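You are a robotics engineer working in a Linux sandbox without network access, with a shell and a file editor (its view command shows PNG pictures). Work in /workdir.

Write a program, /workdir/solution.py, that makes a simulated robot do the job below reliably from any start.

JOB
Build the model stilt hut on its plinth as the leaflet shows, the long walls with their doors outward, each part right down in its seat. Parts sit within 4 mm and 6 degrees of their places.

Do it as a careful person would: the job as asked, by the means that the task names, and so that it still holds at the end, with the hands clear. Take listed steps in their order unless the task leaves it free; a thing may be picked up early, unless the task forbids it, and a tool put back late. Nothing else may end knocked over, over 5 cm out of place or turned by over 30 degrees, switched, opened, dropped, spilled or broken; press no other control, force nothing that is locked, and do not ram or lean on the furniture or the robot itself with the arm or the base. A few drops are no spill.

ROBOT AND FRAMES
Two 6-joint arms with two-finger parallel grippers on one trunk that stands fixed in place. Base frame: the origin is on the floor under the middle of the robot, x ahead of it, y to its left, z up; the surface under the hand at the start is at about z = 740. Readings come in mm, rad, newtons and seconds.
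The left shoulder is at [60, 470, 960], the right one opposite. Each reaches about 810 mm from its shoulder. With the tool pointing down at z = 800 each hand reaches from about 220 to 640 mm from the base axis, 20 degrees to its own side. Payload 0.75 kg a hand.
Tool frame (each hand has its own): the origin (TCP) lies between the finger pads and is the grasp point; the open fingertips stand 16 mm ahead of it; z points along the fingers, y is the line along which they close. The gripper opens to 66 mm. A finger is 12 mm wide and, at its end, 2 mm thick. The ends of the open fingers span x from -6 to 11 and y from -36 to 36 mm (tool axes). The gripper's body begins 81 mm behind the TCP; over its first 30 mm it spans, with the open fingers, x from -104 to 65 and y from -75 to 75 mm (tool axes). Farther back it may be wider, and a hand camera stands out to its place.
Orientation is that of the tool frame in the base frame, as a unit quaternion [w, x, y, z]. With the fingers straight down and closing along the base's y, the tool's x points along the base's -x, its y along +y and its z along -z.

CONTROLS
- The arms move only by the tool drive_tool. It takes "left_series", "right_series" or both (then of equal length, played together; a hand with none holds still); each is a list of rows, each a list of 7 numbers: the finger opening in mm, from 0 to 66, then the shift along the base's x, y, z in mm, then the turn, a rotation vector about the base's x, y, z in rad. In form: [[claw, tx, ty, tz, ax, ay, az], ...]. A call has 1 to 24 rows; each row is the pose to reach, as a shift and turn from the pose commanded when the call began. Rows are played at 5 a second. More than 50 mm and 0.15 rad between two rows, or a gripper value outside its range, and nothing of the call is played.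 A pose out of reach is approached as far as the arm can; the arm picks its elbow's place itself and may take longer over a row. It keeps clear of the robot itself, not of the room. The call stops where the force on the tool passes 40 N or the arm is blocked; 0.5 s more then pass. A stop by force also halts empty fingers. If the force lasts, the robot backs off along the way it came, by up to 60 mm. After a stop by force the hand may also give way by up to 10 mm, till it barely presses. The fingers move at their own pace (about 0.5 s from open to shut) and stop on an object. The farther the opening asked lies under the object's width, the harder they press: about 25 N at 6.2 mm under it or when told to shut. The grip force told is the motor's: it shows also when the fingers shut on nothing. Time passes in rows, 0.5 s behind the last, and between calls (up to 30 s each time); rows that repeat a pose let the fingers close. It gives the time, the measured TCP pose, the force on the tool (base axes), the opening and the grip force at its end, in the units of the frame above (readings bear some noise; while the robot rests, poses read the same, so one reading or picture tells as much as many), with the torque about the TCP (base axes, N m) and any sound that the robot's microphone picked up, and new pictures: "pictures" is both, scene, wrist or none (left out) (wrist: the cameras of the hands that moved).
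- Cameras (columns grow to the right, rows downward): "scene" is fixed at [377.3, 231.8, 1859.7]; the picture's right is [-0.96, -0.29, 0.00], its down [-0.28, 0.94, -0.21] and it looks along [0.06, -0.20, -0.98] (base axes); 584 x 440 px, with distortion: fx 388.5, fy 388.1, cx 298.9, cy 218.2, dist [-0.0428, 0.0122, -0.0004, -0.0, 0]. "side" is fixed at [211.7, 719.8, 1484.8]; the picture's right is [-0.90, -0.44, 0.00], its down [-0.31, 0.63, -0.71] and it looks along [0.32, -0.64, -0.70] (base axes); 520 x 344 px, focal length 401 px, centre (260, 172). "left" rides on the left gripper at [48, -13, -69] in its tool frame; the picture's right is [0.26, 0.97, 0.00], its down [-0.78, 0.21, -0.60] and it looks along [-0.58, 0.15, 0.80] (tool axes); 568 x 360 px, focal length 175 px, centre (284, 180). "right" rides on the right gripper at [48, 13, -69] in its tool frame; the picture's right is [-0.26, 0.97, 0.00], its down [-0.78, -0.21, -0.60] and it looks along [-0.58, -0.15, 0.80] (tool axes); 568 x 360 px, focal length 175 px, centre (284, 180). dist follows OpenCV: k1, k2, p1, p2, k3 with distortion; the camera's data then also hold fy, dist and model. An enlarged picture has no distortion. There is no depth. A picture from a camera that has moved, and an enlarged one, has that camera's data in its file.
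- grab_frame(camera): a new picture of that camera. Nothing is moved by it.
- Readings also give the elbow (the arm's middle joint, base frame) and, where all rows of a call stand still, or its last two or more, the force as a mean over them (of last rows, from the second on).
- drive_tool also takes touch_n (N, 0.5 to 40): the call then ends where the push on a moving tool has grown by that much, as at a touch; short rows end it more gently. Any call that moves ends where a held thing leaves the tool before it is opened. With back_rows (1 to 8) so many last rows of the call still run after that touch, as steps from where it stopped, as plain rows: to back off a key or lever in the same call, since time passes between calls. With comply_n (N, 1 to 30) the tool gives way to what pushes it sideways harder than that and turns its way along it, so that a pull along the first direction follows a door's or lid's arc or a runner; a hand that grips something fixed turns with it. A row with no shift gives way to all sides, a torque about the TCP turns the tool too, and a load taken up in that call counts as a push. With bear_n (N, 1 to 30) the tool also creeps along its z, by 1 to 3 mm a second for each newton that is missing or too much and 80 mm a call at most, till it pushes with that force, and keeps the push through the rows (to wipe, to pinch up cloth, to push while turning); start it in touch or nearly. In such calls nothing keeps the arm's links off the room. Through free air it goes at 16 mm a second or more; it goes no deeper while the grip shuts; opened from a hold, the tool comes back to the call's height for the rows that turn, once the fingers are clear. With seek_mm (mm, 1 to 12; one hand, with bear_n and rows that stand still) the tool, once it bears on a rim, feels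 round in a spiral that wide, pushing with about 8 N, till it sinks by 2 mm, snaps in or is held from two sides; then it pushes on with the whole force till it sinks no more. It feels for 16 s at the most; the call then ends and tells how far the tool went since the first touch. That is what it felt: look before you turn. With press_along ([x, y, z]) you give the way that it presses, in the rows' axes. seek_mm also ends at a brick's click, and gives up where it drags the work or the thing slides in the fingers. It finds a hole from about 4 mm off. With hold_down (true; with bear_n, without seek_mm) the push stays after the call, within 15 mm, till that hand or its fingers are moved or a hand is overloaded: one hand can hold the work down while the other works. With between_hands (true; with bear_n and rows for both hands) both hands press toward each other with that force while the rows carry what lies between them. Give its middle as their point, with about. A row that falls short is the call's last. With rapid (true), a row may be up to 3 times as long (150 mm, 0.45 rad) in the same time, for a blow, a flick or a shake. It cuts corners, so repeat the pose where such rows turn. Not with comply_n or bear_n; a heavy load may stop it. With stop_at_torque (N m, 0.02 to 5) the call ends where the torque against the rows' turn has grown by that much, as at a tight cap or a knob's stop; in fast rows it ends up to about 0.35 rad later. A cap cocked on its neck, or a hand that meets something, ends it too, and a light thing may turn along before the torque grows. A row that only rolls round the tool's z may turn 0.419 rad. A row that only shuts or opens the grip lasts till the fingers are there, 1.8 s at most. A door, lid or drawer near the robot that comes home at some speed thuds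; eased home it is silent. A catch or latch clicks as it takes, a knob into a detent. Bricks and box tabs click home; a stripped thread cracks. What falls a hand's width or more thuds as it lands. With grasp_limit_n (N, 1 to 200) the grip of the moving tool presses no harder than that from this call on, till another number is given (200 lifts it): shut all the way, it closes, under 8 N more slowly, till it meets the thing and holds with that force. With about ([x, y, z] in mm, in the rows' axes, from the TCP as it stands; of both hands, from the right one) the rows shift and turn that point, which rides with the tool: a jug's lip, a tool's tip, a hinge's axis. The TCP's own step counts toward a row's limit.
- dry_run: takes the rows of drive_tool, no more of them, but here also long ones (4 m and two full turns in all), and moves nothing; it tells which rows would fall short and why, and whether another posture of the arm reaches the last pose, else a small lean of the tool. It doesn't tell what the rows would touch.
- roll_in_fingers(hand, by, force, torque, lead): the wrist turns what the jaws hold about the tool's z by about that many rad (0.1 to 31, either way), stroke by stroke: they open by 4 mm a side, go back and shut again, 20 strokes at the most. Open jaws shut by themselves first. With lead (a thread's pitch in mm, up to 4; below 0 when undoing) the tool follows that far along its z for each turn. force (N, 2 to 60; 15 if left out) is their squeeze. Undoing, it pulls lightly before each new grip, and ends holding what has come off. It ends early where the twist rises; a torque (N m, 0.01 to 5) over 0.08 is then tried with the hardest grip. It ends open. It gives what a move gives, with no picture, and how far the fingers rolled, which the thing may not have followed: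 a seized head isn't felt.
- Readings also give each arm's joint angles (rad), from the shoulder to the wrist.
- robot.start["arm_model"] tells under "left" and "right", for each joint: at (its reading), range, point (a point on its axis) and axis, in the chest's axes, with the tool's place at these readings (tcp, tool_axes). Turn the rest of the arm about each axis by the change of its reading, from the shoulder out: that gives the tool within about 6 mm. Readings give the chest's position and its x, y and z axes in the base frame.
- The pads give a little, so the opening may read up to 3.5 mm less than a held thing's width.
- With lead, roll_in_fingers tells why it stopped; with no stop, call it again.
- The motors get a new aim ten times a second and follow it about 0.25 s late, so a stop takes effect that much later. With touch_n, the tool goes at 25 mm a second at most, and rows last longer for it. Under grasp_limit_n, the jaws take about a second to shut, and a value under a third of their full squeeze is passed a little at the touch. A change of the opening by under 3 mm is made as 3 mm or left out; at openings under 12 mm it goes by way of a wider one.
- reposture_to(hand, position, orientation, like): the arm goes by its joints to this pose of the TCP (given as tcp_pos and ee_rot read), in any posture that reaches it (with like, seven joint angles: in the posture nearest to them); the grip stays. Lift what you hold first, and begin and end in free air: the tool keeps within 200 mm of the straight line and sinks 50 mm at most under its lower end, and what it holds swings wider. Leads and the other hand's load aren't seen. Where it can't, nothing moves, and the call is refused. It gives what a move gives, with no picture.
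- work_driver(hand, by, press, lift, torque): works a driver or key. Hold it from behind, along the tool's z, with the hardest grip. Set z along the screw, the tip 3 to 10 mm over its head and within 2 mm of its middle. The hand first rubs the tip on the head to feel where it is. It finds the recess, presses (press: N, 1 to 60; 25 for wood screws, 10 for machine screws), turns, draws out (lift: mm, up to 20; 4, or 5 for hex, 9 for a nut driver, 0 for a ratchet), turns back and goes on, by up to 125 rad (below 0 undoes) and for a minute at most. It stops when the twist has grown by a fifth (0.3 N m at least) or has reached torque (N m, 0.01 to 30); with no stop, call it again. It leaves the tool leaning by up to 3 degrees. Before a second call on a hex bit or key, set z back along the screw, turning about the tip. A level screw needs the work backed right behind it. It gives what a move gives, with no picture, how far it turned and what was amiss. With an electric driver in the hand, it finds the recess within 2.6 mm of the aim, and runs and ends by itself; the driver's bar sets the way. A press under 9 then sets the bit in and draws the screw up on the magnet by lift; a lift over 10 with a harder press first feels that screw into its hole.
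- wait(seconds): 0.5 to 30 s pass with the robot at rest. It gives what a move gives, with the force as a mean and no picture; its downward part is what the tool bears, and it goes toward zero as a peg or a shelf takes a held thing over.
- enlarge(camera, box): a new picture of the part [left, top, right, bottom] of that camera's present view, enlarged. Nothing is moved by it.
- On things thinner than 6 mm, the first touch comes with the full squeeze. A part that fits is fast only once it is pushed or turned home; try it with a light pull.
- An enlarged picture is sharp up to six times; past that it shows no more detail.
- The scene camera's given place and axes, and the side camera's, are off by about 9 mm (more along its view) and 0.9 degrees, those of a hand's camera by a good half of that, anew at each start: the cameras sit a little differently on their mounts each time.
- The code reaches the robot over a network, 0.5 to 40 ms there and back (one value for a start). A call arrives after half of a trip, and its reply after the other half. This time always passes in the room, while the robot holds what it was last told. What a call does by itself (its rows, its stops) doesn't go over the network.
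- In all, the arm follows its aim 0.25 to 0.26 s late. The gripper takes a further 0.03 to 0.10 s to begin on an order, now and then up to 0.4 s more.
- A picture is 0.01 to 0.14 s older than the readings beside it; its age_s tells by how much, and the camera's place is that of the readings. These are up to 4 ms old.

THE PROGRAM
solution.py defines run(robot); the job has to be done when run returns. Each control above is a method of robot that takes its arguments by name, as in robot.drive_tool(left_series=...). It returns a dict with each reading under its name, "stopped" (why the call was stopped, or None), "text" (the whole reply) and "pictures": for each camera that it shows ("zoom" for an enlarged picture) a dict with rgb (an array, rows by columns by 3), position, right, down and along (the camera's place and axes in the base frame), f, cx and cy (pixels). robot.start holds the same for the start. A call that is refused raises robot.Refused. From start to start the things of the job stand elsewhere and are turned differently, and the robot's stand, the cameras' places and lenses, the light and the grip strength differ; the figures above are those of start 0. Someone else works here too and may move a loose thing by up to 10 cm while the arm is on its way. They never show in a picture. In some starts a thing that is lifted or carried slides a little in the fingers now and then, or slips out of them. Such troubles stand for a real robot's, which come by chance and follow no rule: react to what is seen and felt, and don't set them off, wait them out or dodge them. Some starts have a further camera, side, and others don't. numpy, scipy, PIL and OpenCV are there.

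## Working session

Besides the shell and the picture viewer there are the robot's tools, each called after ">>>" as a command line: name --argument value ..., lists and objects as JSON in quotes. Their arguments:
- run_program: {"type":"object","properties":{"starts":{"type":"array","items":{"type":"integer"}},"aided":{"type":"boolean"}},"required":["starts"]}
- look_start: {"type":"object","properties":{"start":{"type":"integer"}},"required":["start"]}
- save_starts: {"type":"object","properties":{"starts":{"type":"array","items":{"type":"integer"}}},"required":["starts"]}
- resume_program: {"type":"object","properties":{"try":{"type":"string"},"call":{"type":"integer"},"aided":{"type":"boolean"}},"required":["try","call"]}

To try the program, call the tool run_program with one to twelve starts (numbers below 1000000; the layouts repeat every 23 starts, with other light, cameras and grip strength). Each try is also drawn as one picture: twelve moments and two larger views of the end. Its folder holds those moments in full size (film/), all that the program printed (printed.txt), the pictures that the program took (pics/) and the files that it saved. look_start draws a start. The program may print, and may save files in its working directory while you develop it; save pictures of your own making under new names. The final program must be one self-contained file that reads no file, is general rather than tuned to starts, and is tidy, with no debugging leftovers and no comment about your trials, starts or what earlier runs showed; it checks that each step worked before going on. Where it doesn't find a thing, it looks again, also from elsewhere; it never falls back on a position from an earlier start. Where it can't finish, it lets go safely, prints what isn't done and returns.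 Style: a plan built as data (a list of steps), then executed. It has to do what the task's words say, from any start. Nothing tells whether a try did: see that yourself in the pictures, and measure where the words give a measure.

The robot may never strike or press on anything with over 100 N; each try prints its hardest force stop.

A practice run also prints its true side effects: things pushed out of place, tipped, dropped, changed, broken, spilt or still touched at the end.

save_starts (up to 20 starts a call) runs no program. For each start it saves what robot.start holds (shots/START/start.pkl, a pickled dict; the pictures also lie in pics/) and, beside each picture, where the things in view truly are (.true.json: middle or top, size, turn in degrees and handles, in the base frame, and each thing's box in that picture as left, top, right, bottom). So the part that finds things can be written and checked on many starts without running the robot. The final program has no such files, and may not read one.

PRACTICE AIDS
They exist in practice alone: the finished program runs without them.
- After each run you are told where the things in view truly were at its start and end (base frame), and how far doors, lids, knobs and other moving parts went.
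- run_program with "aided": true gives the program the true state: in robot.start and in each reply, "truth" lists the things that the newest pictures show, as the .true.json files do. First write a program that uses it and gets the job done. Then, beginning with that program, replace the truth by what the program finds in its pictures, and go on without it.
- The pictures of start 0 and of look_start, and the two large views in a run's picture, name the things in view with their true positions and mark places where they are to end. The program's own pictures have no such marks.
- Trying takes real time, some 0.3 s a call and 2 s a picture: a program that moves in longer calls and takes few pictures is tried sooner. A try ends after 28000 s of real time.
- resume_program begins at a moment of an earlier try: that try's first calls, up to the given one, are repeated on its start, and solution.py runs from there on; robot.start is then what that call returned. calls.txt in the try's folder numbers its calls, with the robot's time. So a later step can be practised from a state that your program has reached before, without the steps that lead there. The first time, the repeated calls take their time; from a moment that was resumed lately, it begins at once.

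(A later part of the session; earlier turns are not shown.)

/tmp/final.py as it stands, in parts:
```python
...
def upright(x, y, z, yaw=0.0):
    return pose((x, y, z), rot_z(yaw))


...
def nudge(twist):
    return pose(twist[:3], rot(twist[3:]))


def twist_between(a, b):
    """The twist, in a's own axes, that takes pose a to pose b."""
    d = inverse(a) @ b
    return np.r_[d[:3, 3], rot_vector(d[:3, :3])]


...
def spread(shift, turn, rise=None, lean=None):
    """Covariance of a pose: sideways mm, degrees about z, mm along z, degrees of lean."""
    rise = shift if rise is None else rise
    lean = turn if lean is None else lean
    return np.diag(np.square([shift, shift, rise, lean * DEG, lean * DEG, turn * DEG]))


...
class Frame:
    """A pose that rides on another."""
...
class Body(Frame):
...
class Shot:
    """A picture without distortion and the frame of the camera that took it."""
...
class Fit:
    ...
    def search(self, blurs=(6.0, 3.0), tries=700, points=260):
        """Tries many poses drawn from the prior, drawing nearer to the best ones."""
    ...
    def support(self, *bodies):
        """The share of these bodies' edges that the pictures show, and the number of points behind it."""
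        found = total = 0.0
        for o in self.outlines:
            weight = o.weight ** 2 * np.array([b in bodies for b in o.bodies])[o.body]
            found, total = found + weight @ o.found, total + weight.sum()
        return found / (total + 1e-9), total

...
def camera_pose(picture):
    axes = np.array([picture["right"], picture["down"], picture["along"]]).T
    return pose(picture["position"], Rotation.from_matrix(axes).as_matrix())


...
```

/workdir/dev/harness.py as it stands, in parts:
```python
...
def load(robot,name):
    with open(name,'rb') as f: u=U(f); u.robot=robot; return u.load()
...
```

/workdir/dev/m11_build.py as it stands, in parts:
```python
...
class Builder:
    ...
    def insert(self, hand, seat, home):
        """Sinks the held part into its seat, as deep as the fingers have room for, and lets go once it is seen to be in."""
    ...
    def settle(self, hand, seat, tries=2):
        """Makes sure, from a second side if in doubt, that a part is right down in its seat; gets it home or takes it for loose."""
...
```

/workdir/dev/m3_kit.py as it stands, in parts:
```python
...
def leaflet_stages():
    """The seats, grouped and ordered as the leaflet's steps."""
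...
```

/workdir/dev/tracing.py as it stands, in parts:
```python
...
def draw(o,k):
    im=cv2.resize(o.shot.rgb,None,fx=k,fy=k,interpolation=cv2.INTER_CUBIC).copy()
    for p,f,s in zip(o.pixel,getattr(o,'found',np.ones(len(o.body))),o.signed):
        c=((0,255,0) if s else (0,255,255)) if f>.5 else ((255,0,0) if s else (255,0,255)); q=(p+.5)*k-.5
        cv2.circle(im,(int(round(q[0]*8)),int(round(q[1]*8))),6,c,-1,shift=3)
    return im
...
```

```bash
cd /workdir; cat dev/m7_site.py; sed -n '/^def stopovers/,/def relay(/p' dev/m10_choose.py
```

```text
from m6_arm import *
from tracing import note, show  # dev
# ---------------------------------------------------------------- what stands where


class Trouble(Exception):
    """Things aren't as they should be; the step has to begin again."""


def planar(body, shift, turn, rise=0.05, lean=0.05):
    """Covariance, in a body's own axes, of sliding and turning on a level surface."""
    axes = np.kron(np.eye(2), body.world[:3, :3])
    return axes.T @ spread(shift, turn, rise, lean) @ axes


def lengthwise(body, shift):
    """Covariance, in a body's own axes, of sliding on a level surface the way that its outline changes least."""
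    way = np.eye(6)[(np.ptp(body.shape.corners, axis=0) * (abs(body.world[2, :3]) < 0.7)).argmax()]
    return np.outer(way, way) * shift ** 2


def footprint(body):
    return cv2.convexHull(body.corners[:, :2].astype(np.float32))


def common_area(a, b):
    return cv2.intersectConvexConvex(footprint(a), footprint(b))[0]


class Site:
    """The table and the things on it, as the cameras show them."""

    def __init__(self, robot):
        self.robot, self.lenses = robot, robot.start["pictures"]
        self.scene = Frame(camera_pose(self.lenses["scene"]))
        self.table = Body("table", SHAPES["table"], upright(570, 0, TABLE_Z))
        self.things, self.refuted, self.suspects = [], [], []

    def named(self, *kinds):
        return [thing for thing in self.things if thing.name in kinds]

    @property
    def plinth(self):
        return self.named("plinth")[0]

    def enlarge(self, camera, middle, zoom):
        size = np.array(self.lenses[camera]["rgb"].shape[1::-1])
        part = np.rint(size / zoom).astype(int)
        corner = np.clip(np.rint(middle - part / 2).astype(int), 0, size - part)
        return self.robot.enlarge(camera=camera, box=[*corner.tolist(), *(corner + part).tolist()])["pictures"]["zoom"]

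    def panorama(self, camera, frame):
        """The tints of a sharp picture of as much of the table as a camera has in view."""
        whole = self.robot.grab_frame(camera=camera)["pictures"][camera]
        shot, distance = Shot(whole, frame), 1.1 * (frame.world[2, 3] - TABLE_Z)
        zoom = float(np.clip(distance / shot.f, 2, 3.5))
        area = [(x, y, 0) for x in range(-340, 341, 20) for y in range(-700, 701, 20)]
        wanted = shot.project(apply(self.table.world, area + [(x, y, 260) for x in (200, 280) for y in range(-300, 301, 20)]))
        pitch = 0.9 * shot.size / zoom
        wanted = wanted[shot.holds(wanted, 0.05 * shot.size * (frame is not self.scene))]
        cells = np.unique((wanted - wanted.min(0)) // pitch, axis=0)
        tiles = [self.enlarge(camera, wanted.min(0) + (cell + 0.5) * pitch, zoom) for cell in cells]
        return Tints(Shot(stitch(whole, tiles), frame), distance)

    def ground(self):
        return Relief([thing for thing in self.things if thing.name != "leaflet"])

    def spots(self, pitch, anywhere):
        """Points all over the table before the leaflet; if anywhere, also on the things that stand there."""
        spots = apply(self.table.world, [(x, y, 0) for x in range(-296, 297, pitch) for y in range(-600, 601, pitch)])
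        for leaflet in self.named("leaflet"):
            x, y, _ = apply(inverse(leaflet.world), spots).T
            spots = spots[(x < 0) | (abs(y) > leaflet.shape.high[1])]
        if not anywhere:
            return spots
        relief = self.ground()
        levels = [np.c_[spots[:, :2], relief.heights(spots, margin)] for margin in (0, 14)]
        return np.vstack([levels[0], levels[1][levels[1][:, 2] > levels[0][:, 2] + 8]])

    def rate(self, tints, body):
        """Fits a body to the picture and tells how well its edges and colours agree, up to 2."""
        others = [thing for thing in self.things if thing is not body] + [self.table]
        doubt = planar(body, 4, 6, *(1, 7) * body.tumbled) if body.parent is None else spread(0.5, 0.1, 0.05, 2)
        fit = Fit([(tints.shot, [body])], {body: doubt}, others).search((3.0,), 300, 150).settle((6, 3))
        stamp = Stamp(tints.shot, body, others)
        return (fit.support(body)[0] + float(stamp.scores(tints, stamp.anchor[None])[0])) * min(1.0, 0.3 + stamp.in_view)

    def lacking(self, kind):
        return KIT.get(kind, 1) - len(self.named(kind))

    def find(self, tints, kind, anyhow=False, hidden_by=()):
        """Adds the missing things of a kind that the picture shows standing on the table or, if anyhow, resting in any way."""
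        while self.lacking(kind):
            tints.cover(self.things + list(hidden_by), self.table)
            rests = RESTS[kind] if anyhow else [STANDING]
            spots = self.spots(8 if kind == "plinth" else 4, anyhow)
            places = likely_poses(tints, kind, rests, spots, 3 + 2 * len(rests) + 3 * self.lacking(kind))
            if kind == "flag":
                places += [place @ upright(0, 0, 0, turn * DEG) for place in places[:1] for turn in range(15, 360, 15) if place[2, 2] > 0.99]
            hopefuls = [Body(kind, SHAPES[kind], place) for place in places]
            if anyhow:
                hopefuls += [Body(kind, SHAPES[kind], place, tumbled=True) for place in tumbled_poses(tints, kind, self.ground(), 14)]
            if not self.adopt(tints, kind, hopefuls, 0.85):
                return

    def find_in_rack(self, tints):
        for rack in self.named("rack") if self.lacking("stilt") else ():
            tints.cover([], self.table)
            self.adopt(tints, "stilt", [Body("stilt", SHAPES["stilt"], pose((46 * i, 0, RACK_FLOOR)), rack) for i in range(-2, 3)], 0.5)

    def adopt(self, tints, kind, hopefuls, least):
        """Takes the best rated of some bodies for real, as many as are missing; tells whether it took any."""
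        unlikely = lambda body: 0.12 * body.tumbled + 0.08 * lean_of(body.world) / math.pi
        rated = sorted(((self.rate(tints, body) - unlikely(body), body) for body in hopefuls), key=lambda item: -item[0])
        note(kind, [(round(float(r), 2), *b.middle.round().astype(int).tolist(), round(lean_of(b.world) / DEG), "rT"[b.tumbled]) for r, b in rated[:self.lacking(kind) + 2]])  # dev
        before = len(self.things)
        for rating, body in rated:
            if rating > max(least, 0.7 * rated[0][0]) and self.lacking(kind) and not self.clashes(body):
                self.things.append(body)
                body.sure = rating > least + 0.45 and not body.tumbled and lean_of(body.world) < 150 * DEG
                body.rating = rating  # dev
        return len(self.things) > before

    def clashes(self, body):
        """Whether a body would be where another one is, at the table's far edges, or where a closer look has shown none."""
        bottom, (x, y, _) = body.corners[:, 2].min(), apply(inverse(self.table.world), body.middle)
        rivals = [other for other in self.things if not body.rides_on(other) and other.corners[:, 2].max() > bottom + 12]
        overlaps = (common_area(body, other) / cv2.contourArea(footprint(body)) for other in rivals)
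        return (max(overlaps, default=0) > (0.15 if bottom < TABLE_Z + 10 and not body.tumbled else 0.6)
                or x > self.table.shape.high[0] - 45 or abs(y) > self.table.shape.high[1] - 10
                or any(other.name == body.name and abs(other.corners - body.corners).max() < 5 for other in self.refuted))

    def forget(self, body):
        self.things = [thing for thing in self.things if not thing.rides_on(body)]

    def reinstate(self):
        """Takes back the parts that a close look has shown but faintly, where no better ones have been found."""
        faint, self.refuted = [part for part in self.refuted if part.sure], []
        for part in sorted(faint, key=lambda part: -part.support):
            if self.lacking(part.name) and not self.clashes(part):
                self.things.append(part)

    def follow_plinth(self, tints):
        """Finds the plinth again, with what stands on it, if it has been moved."""
        plinth, given = self.plinth, self.plinth.local
        tints.cover([], self.table)
        best = self.rate(tints, plinth), plinth.local
        for plinth.local in likely_poses(tints, "plinth", [STANDING], self.spots(8, False), 8) if best[0] < 1.4 else ():
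            best = max(best, (self.rate(tints, plinth), plinth.local), key=lambda item: item[0])
        note("  plinth", best[0], gap_between(given, best[1]) * [1, 1, 1, 57, 57, 57])  # dev
        plinth.local = best[1] if norm(best[1][:3, 3] - given[:3, 3]) > 3 else given

    def check(self, tints):
        """Follows the things off the plinth, and forgets those that the picture doesn't bear out."""
        tints.cover([], self.table)
        for thing in [thing for thing in self.things if thing.name != "leaflet" and not thing.rides_on(self.plinth)]:
            given, corners = thing.local, thing.corners
            hidden = Stamp(tints.shot, thing, self.things).in_view < 0.5
            rating = self.rate(tints, thing) + 0.2 * (thing.parent is not None)
            if hidden or abs(thing.corners - corners).max() < 4:
                thing.local = given
            if rating < 0.8 and not hidden:
                note("  gone", thing.name, thing.world[:3, 3], rating)  # dev
                self.forget(thing)
            elif rating < 1.1:
                thing.sure = False

    def complete(self, tints, hidden_by=()):
        """Looks for all that is missing."""
        self.find(tints, "rack", False, hidden_by)
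        self.find_in_rack(tints)
        for kind in KIT:
            self.find(tints, kind, True, hidden_by)
        show("review", Fit([(tints.shot, self.things + [self.table])], {}).settle((3,)))  # dev

    @property
    def whole(self):
        return not any(map(self.lacking, KIT))

    def find_leaflet(self, shot):
        """Tries the stand all along the back of the table and keeps the place where its rim shows best."""
        leaflet = Body("leaflet", SHAPES["leaflet"], self.table.world @ upright(90, 0, 0))
        corners = leaflet.shape.solids[0].corners[[0, 3, 7, 4]]
        rim = np.concatenate([np.linspace(a, b, 40)[2:-2] for a, b in zip(corners, np.roll(corners, -1, 0))]).reshape(4, -1, 3)
        places = [self.table.world @ upright(x, y, 0, yaw * DEG)
                  for x in range(20, 170, 5) for y in range(-250, 251, 6) for yaw in range(-6, 7, 2)]
        pixels = shot.project(np.einsum("nij,skj->nski", np.array(places), np.c_["-1", rim, np.ones((4, 36, 1))])[..., :3])
        across = unit(pixels[:, :, -1:] - pixels[:, :, :1])[..., ::-1] * (1, -1)
        slopes = [look_up(image, pixels.reshape(len(places), -1, 2)).reshape(-1, 4, 36, 3) for image in shot.slope(3.0)[:2]]
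        change = np.linalg.norm(slopes[0] * across[..., :1] + slopes[1] * across[..., 1:], axis=-1)
        scores = np.sqrt((change / (change + 0.1)).mean(2) + 0.05).sum(1)
        results = []
        for i in np.argsort(-scores)[:12]:
            leaflet.local = places[i]
            fit = Fit([(shot, [leaflet])], {leaflet: planar(leaflet, 4, 1)}, self.things + [self.table]).settle((8, 4))
            results.append((fit.support(leaflet)[0] + scores[i], leaflet.local))
        note("leaflet", [(round(float(r), 2), *m[:2, 3].round().tolist()) for r, m in results[:5]])  # dev
        leaflet.local = max(results, key=lambda item: item[0])[1]
        self.things.append(leaflet)

    def level_camera(self, shot):
        """Corrects the scene camera's height and lean by the known sizes of the things, which all stand on the table."""
        things = [thing for thing in self.things if thing.name != "leaflet"]
        free = {thing: planar(thing, 15, 2) for thing in things if thing.parent is None}
        free[self.scene] = planar(self.scene, 0.1, 0.01, 10, 0.7)
        Fit([(shot, things)], free, self.things + [self.table]).settle((6, 3, 3))

    def first_survey(self):
        tints = self.panorama("scene", self.scene)
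        self.table.local = tints.table_pose()
        for kind in ("plinth", "rack"):
            self.find(tints, kind)
        if self.lacking("plinth"):
            raise Trouble("the plinth isn't to be seen")
        self.level_camera(tints.shot)
        self.table.local = tints.table_pose()
        self.find_leaflet(tints.shot)
        self.find_in_rack(tints)
        for kind in KIT:
            if kind != "stilt":
                self.find(tints, kind)
        self.level_camera(tints.shot)
        self.table.local = tints.table_pose()
        show("survey", Fit([(tints.shot, self.things + [self.table])], {}).settle((3,)))  # dev

    def hand_shot(self, arm, target=None, zoom=1.0):
        """A picture from a hand's camera, enlarged round a point if one is given."""
        if target is None:
            return Shot(self.robot.grab_frame(camera=arm.name)["pictures"][arm.name], arm.camera)
        middle = Shot(self.lenses[arm.name], arm.camera).project(target)
        return Shot(self.enlarge(arm.name, middle, zoom), arm.camera)

    def sight_fingers(self, arm):
        """Finds how the camera sits on the hand from the outline of the fingers."""
        shot = self.hand_shot(arm, apply(arm.hand.world, (0, 0, 0)), 2.0)
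        free = {arm.camera: arm.truth.doubt(None) + spread(0.3, 0.1)}
        fit = Fit([(shot, arm.fingers)], free, [self.table]).search((12.0, 6.0, 3.0)).settle((8, 4, 3))
        support = fit.support(*arm.fingers)[0]
        show("fingers", fit)  # dev
        if support > 0.6:
            arm.truth.learn(None, *fit.evidence(arm.camera, spread(0.15, 0.1)))
        arm.update()
        return support > 0.6

    def sight_room(self, arm):
        """Finds where a hand truly is from the things that its camera sees."""
        shot, best = self.hand_shot(arm), (0.0, None)
        things, doubt = [thing for thing in self.things if thing.name != "leaflet"], arm.truth.doubt(arm.q) + spread(1, 0.3)
        given, random = arm.camera.world, np.random.default_rng(1)
        for attempt in range(8):
            shot.frame = Frame(given @ nudge(random.multivariate_normal(np.zeros(6), doubt) * (attempt > 0)))
            fit = Fit([(shot, things)], {shot.frame: doubt}, self.things + arm.fingers + [self.table])
            support, count = fit.search((8.0, 5.0, 3.0)).settle((10, 4, 3)).support(*things)
            if support > best[0] and count > 60:
                best = support, fit.evidence(shot.frame, spread(0.4, 0.08))
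            if best[0] > 0.68:
                break
        show("room", fit)  # dev
        note("room", attempt, round(best[0], 2), best[1] and twist_between(given, best[1][0]) * [1, 1, 1, 57, 57, 57])  # dev
        if best[0] > 0.55:
            arm.truth.learn(arm.q, *best[1])
        arm.update()
        return best[0] > 0.55
def stopovers(kind):
    """The resting poses from which a part can be stood upright, with the carries that takes and the grasps for the first."""
    found, waiting = [(STANDING, 0, upright_grasps(kind))], dict(enumerate(RESTS[kind][1:]))
    for goal, carries, _ in found:
        for i, rest in list(waiting.items()):
            grasps = grasps_between(kind, rest, goal)
            if len(grasps):
                found.append((waiting.pop(i), carries + 1, grasps.varied()))
    for rest in waiting.values():
        ways = [grasps for _, grasps in teeterings(kind, rest)]
        found += [(rest, 3, ways[0].joined(ways[1:]).varied())] if ways else []
    return found


@functools.cache
def seating_tools():
    """For each seat, the tool poses in the plinth's frame that the hut leaves room for at its turn, and their costs."""
    plinth = Body("plinth", SHAPES["plinth"], upright(500, 0, TABLE_Z))
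    built, found = [plinth], []
    for stage in leaflet_stages():
        relief = Relief(built)
        for seat in stage:
            grasps, variants = upright_grasps(seat.kind), np.array(seat.variants[:1 if seat.kind == "stilt" else 2])
            tools = (variants[:, None] @ grasps.tools).reshape(-1, 4, 4)
            fingers = placed_fingers(plinth.world @ tools, np.tile(np.minimum(grasps.widths + 5, WIDEST), len(variants)))
            lift = np.maximum(relief.lift(fingers, 2, 1.0), relief.lift(placed(plinth.world @ tools, PALM_POINTS[1]), 8, 4))
            found.append((seat, tools[lift <= seat.spare], (np.tile(grasps.costs, len(variants)) + 0.5 * (lift > 0))[lift <= seat.spare]))
        built += [Body(seat.kind, SHAPES[seat.kind], seat.place, plinth) for seat in stage]
    return found


def dragged(place, point, shift):
    """Where the plinth ends up when one of its points is dragged by a shift; it rubs on the table at its corners."""
    for _ in range(10):
        swing = np.cross(UP, place[:3, :3] @ point)
        turn = swing @ shift / 10 / (SHAPES["plinth"].radius ** 2 + swing @ swing)
        place = pose(place[:3, 3] + shift / 10 - turn * swing, rot_z(turn) @ place[:3, :3])
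    return place


def in_place(origin, place, share):
    """Whether the plinth is within this share of how far it may be moved and turned."""
    gap = gap_between(origin, place)
    return norm(gap[:3]) < 50 * share and abs(gap[5]) < 30 * DEG * share


def pushing_tools(outward):
    """Tool poses in the plinth's frame with both fingertips at the middle of its side that faces this way."""
    aheads = [(-math.sin(tilt) * outward - math.cos(tilt) * UP, way * np.cross(UP, outward)) for tilt in TILTS[2:6] for way in BOTH]
    rotations = np.array([np.array([np.cross(closing, ahead), closing, ahead]).T for ahead, closing in aheads])
    return poses_of(outward * (SHAPES["plinth"].high + 4) + 0.5 * PLINTH_TOP * UP - rotations @ TIP, rotations)


class Planner:
    def __init__(self, site, hands):
        self.site, self.hands, self.whim = site, hands, 0.0
        self.random = np.random.default_rng(0)

    def takes(self, part, rest, relief, askew, grasps=None):
        """For each hand that has any, the priced grasps that take a part from where it is and can put it down in a resting pose."""
        grasps = grasps or grasps_between(part.name, part.world, rest)
        if askew:
            grasps = grasps.joined([grasps.askew(part.world, s * lean * DEG, s * twist * DEG)
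                                    for lean, twist in ((10, 0), (18, 0), (0, 14), (0, 26)) for s in BOTH])
        costs = {hand: rate_tools(hand, relief, part.world @ grasps.entries, grasps.widths + 9, 30, 1.5)[0] for hand in self.hands if len(grasps)}
        return {hand: grasps.priced(cost + self.whim * self.random.random(len(cost))) for hand, cost in costs.items() if np.isfinite(cost).any()}

    def seatings(self, hand, relief, seat, tools, widths, caution=1.0):
        """For each of some grasps: the cost of seating a part with it, the variant of the seat, and the height to let go at."""
        tools = (self.site.plinth.world @ np.array(seat.variants))[:, None] @ tools
        rated = rate_tools(hand, relief, tools.reshape(-1, 4, 4), np.tile(widths + 5, len(tools)), seat.depth + 12, seat.spare, caution)
        costs, lifts = (a.reshape(len(tools), -1) for a in rated)
        variants = costs.argmin(0)
        return costs.min(0), variants, lifts[variants, np.arange(len(variants))]

    def finals(self, seat, relief):
        """For each hand that has any, the priced grasps with which it can fill a seat."""
        grasps = upright_grasps(seat.kind)
        finals = {hand: grasps.priced(self.seatings(hand, relief, seat, grasps.tools, grasps.widths)[0]) for hand in self.hands}
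        return {hand: grasps.varied() for hand, grasps in finals.items() if len(grasps)}

    def free_places(self, part, rest, avoid=(), on_plinth=False):
        """Poses in which a part could rest on the table or on the plinth, well clear of all else."""
        base, low, high = ((shifted(self.site.plinth.world, PLINTH_TOP * UP), (-85, -80), (85, 80)) if on_plinth
                           else (self.site.table.world, (-280, -480), (120, 480)))
        x, y, yaw = self.random.uniform((*low, -math.pi), (*high, math.pi), (12000, 3)).T
        middle = apply(rest, part.shape.centre) * (1, 1, 0) + (0, 0, TABLE_Z)
        places = base @ poses_of(np.c_[x, y, 0 * x], Rotation.from_rotvec(np.outer(yaw, UP)).as_matrix()) @ shifted(rest, -middle)
        relief = Relief([thing for thing in self.site.things if thing is not part] + list(avoid))
        points = np.vstack([part.shape.start[::3], 0.4 * part.shape.start[::8] + 0.6 * part.shape.middle])
        return places[relief.heights(placed(places, points), 12).max(1) < base[2, 3] + 1][:3000]

    def brink(self, part, places):
        """The cost of places near the table's edges, where a part that slips would fall to the floor."""
        table = self.site.table
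        middles = placed(inverse(table.world) @ places, part.shape.centre[None])[:, 0, :2]
        return 2.5 * np.square(np.maximum(1 - (table.shape.high[:2] - abs(middles)).min(1) / 130, 0))

    def best_at(self, places, relief, options):
        """For each place, the cheapest of the hands' grasps there: its cost, hand and row. Without a relief only reach counts."""
        best = np.full((3, len(places)), np.inf)
        for hand, grasps in options.items():
            tools = places[:, None] @ grasps.tools
            costs = strain(hand, tools) + grasps.costs
            rows = np.nonzero(np.isfinite(costs) & (costs <= np.sort(costs, axis=1)[:, :6][:, -1:]))
            if relief and len(rows[0]):
                costs[:] = np.inf
                costs[rows] = grasps.costs[rows[1]] + rate_tools(hand, relief, tools[rows], grasps.widths[rows[1]] + 9, 30)[0]
            better = costs.min(1) < best[0]
            best[:, better] = np.array([costs.min(1), np.full(len(places), self.hands.index(hand)), costs.argmin(1)])[:, better]
        return best

    def relay(self, part, places, relief, takes, later, gives):
```

```bash
cd /workdir; cat > dev/t69.py <<'E'
import sys; sys.path.insert(0,'/workdir/dev')
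from m11_build import *
import json,tracing
def pic(f):
    d=json.load(open(f+'.json')); d['rgb']=cv2.imread(f+'.png')[...,::-1].copy(); return d
pl=Body('plinth',SHAPES['plinth'],upright(492,90,TABLE_Z,-88*DEG))
seats=[s for st in leaflet_stages() for s in st]
th=[pl]+[Body(s.kind,SHAPES[s.kind],s.place,pl) for s in seats[:8]]
back=[s for s in seats if s.label=='back long wall'][0]; front=[s for s in seats if s.label=='front long wall'][0]
ims=[]
for a,b in (('512_left','513_zoom'),('533_left','534_zoom'),('538_left','539_zoom')):
    p=[pic('runs/086_start283/pics/'+x) for x in (a,b)]
    w=Body('wall',SHAPES['wall'],back.place,pl); best=(0,)
    rnd=np.random.default_rng(0)
    for k in range(14):
        fr=Frame(camera_pose(p[0])@nudge(rnd.normal(size=6)*[6,6,6,.03,.03,.03])); shots=[Shot(x,fr) for x in p]
        f=Fit([(shots[0],th+[w])],{fr:spread(8,3)},th+[w]).search((8.,5.,3.)).settle((10,4,3))
        s=f.support(*th,w)[0]
        if s>best[0]: best=(s,fr.local)
    fr.local=best[1]
    f=Fit([(s,th+[w]) for s in shots],{fr:spread(2,1),w:spread(1,1,2,4)},th+[w]).settle((8,5,3,3))
    print(a,best[0],f.support(w),f.support(*th),twist_between(back.place,w.local)*[1,1,1,57,57,57])
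    ims.append(np.hstack([tracing.draw(o,1) for o in f.outlines]))
cv2.imwrite('v/a.jpg',np.vstack(ims)[...,::-1])
E
python3 dev/t69.py
```

```text
512_left 0.9032645778889528 (np.float64(0.8482774082938854), np.float64(212.95999999999998)) (np.float64(0.9486394428506258), np.float64(160.32)) [-0.45  0.04  0.16  0.15  0.01  0.09]
533_left 0.7277130340188701 (np.float64(0.7833732666405159), np.float64(177.24)) (np.float64(0.7184010575854551), np.float64(319.92)) [-0.1  -1.56 -3.98  2.09 -0.14  0.41]
538_left 0.7021435026963101 (np.float64(0.5620965012197428), np.float64(329.9599999999999)) (np.float64(0.7270611159540182), np.float64(340.48)) [0.39 0.16 0.32 0.11 0.27 0.3 ]
```

View /workdir/v/a.jpg

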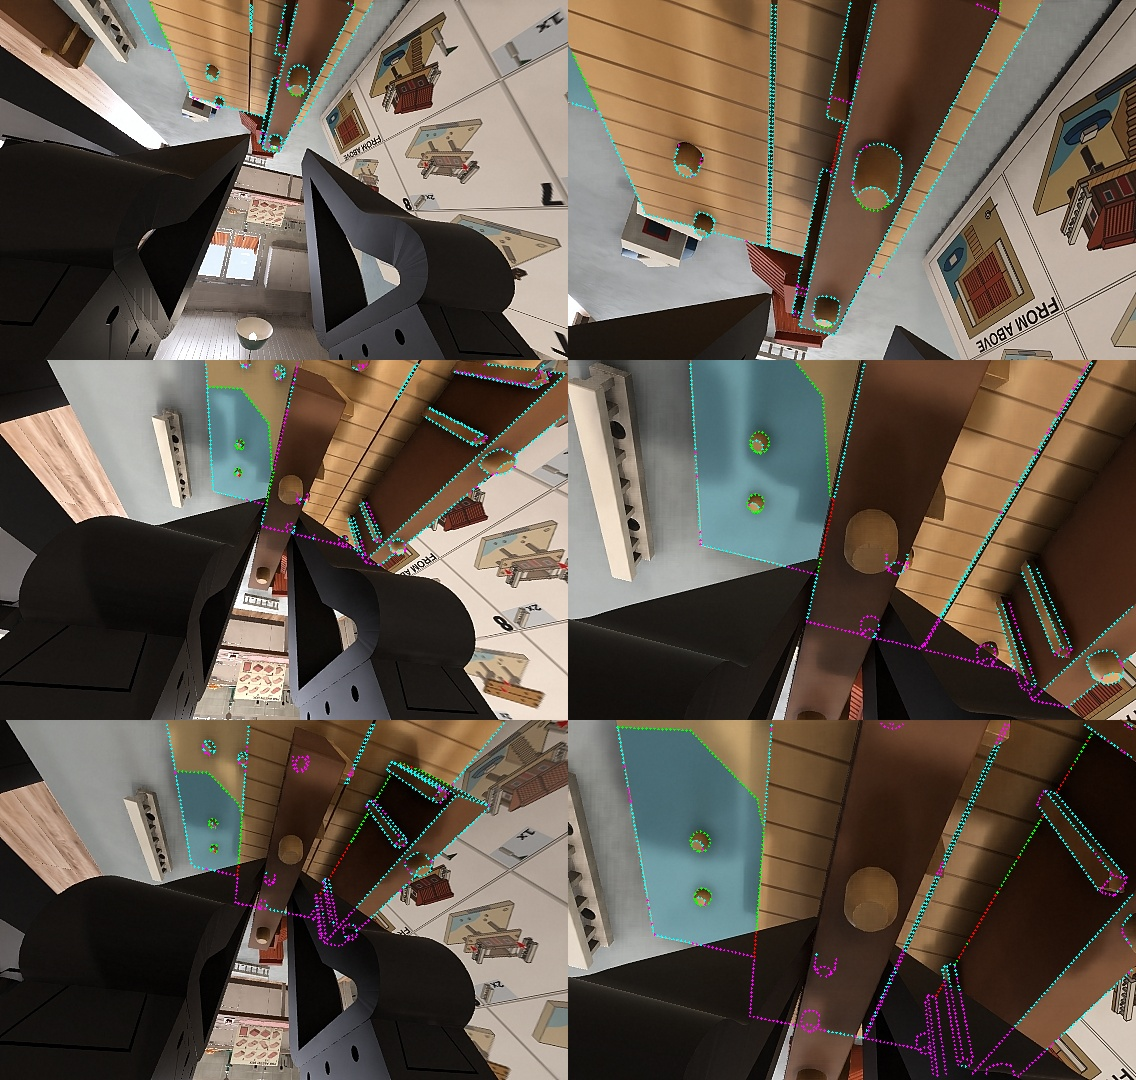

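```bash
cd /workdir && ls dev | head -100 && wc -l dev/m*.py && mkdir -p bak/r088 && cp dev/m*.py bak/r088/ && cat dev/cfg.json
```

```text
__pycache__
br2.sh
brief.sh
build.py
cfg.json
collect.py
dbg.py
ed.py
end.py
geo.py
harness.py
head.txt
kin0.py
m10_choose.py
m11_build.py
m1_math.py
m2_solid.py
m3_kit.py
m4_vision.py
m5_find.py
m6_arm.py
m7_site.py
m8_plan.py
m9_hand.py
mon.sh
peek.py
perch.py
plot.py
replay.py
runner.py
runner_backup.py
t1.py
t10.py
t11.py
t12.py
t13.py
t14.py
t15.py
t16.py
t17.py
t18.py
t19.py
t2.py
t20.py
t21.py
t22.py
t23.py
t24.py
t25.py
t26.py
t27.py
t28.py
t29.py
t3.py
t30.py
t31.py
t32.py
t33.py
t34.py
t35.py
t36.py
t37.py
t38.py
t39.py
t4.py
t40.py
t41.py
t42.py
t43.py
t44.py
t45.py
t46.py
t47.py
t48.py
t5.py
t50.py
t51.py
t52.py
t53.py
t54.py
t55.py
t56.py
t6.py
t60.py
t61.py
t62.py
t63.py
t64.py
t65.py
t66.py
t67.py
t68.py
t69.py
t7.py
t8.py
t9.py
tracing.py
x1.py
x2.py
x3.py
   364 dev/m10_choose.py
   453 dev/m11_build.py
   132 dev/m1_math.py
   116 dev/m2_solid.py
   220 dev/m3_kit.py
   289 dev/m4_vision.py
   267 dev/m5_find.py
   250 dev/m6_arm.py
   263 dev/m7_site.py
   221 dev/m8_plan.py
   436 dev/m9_hand.py
  3011 total
{"run":"088_start289","from":680,"to":703,"eps":0.5}
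```

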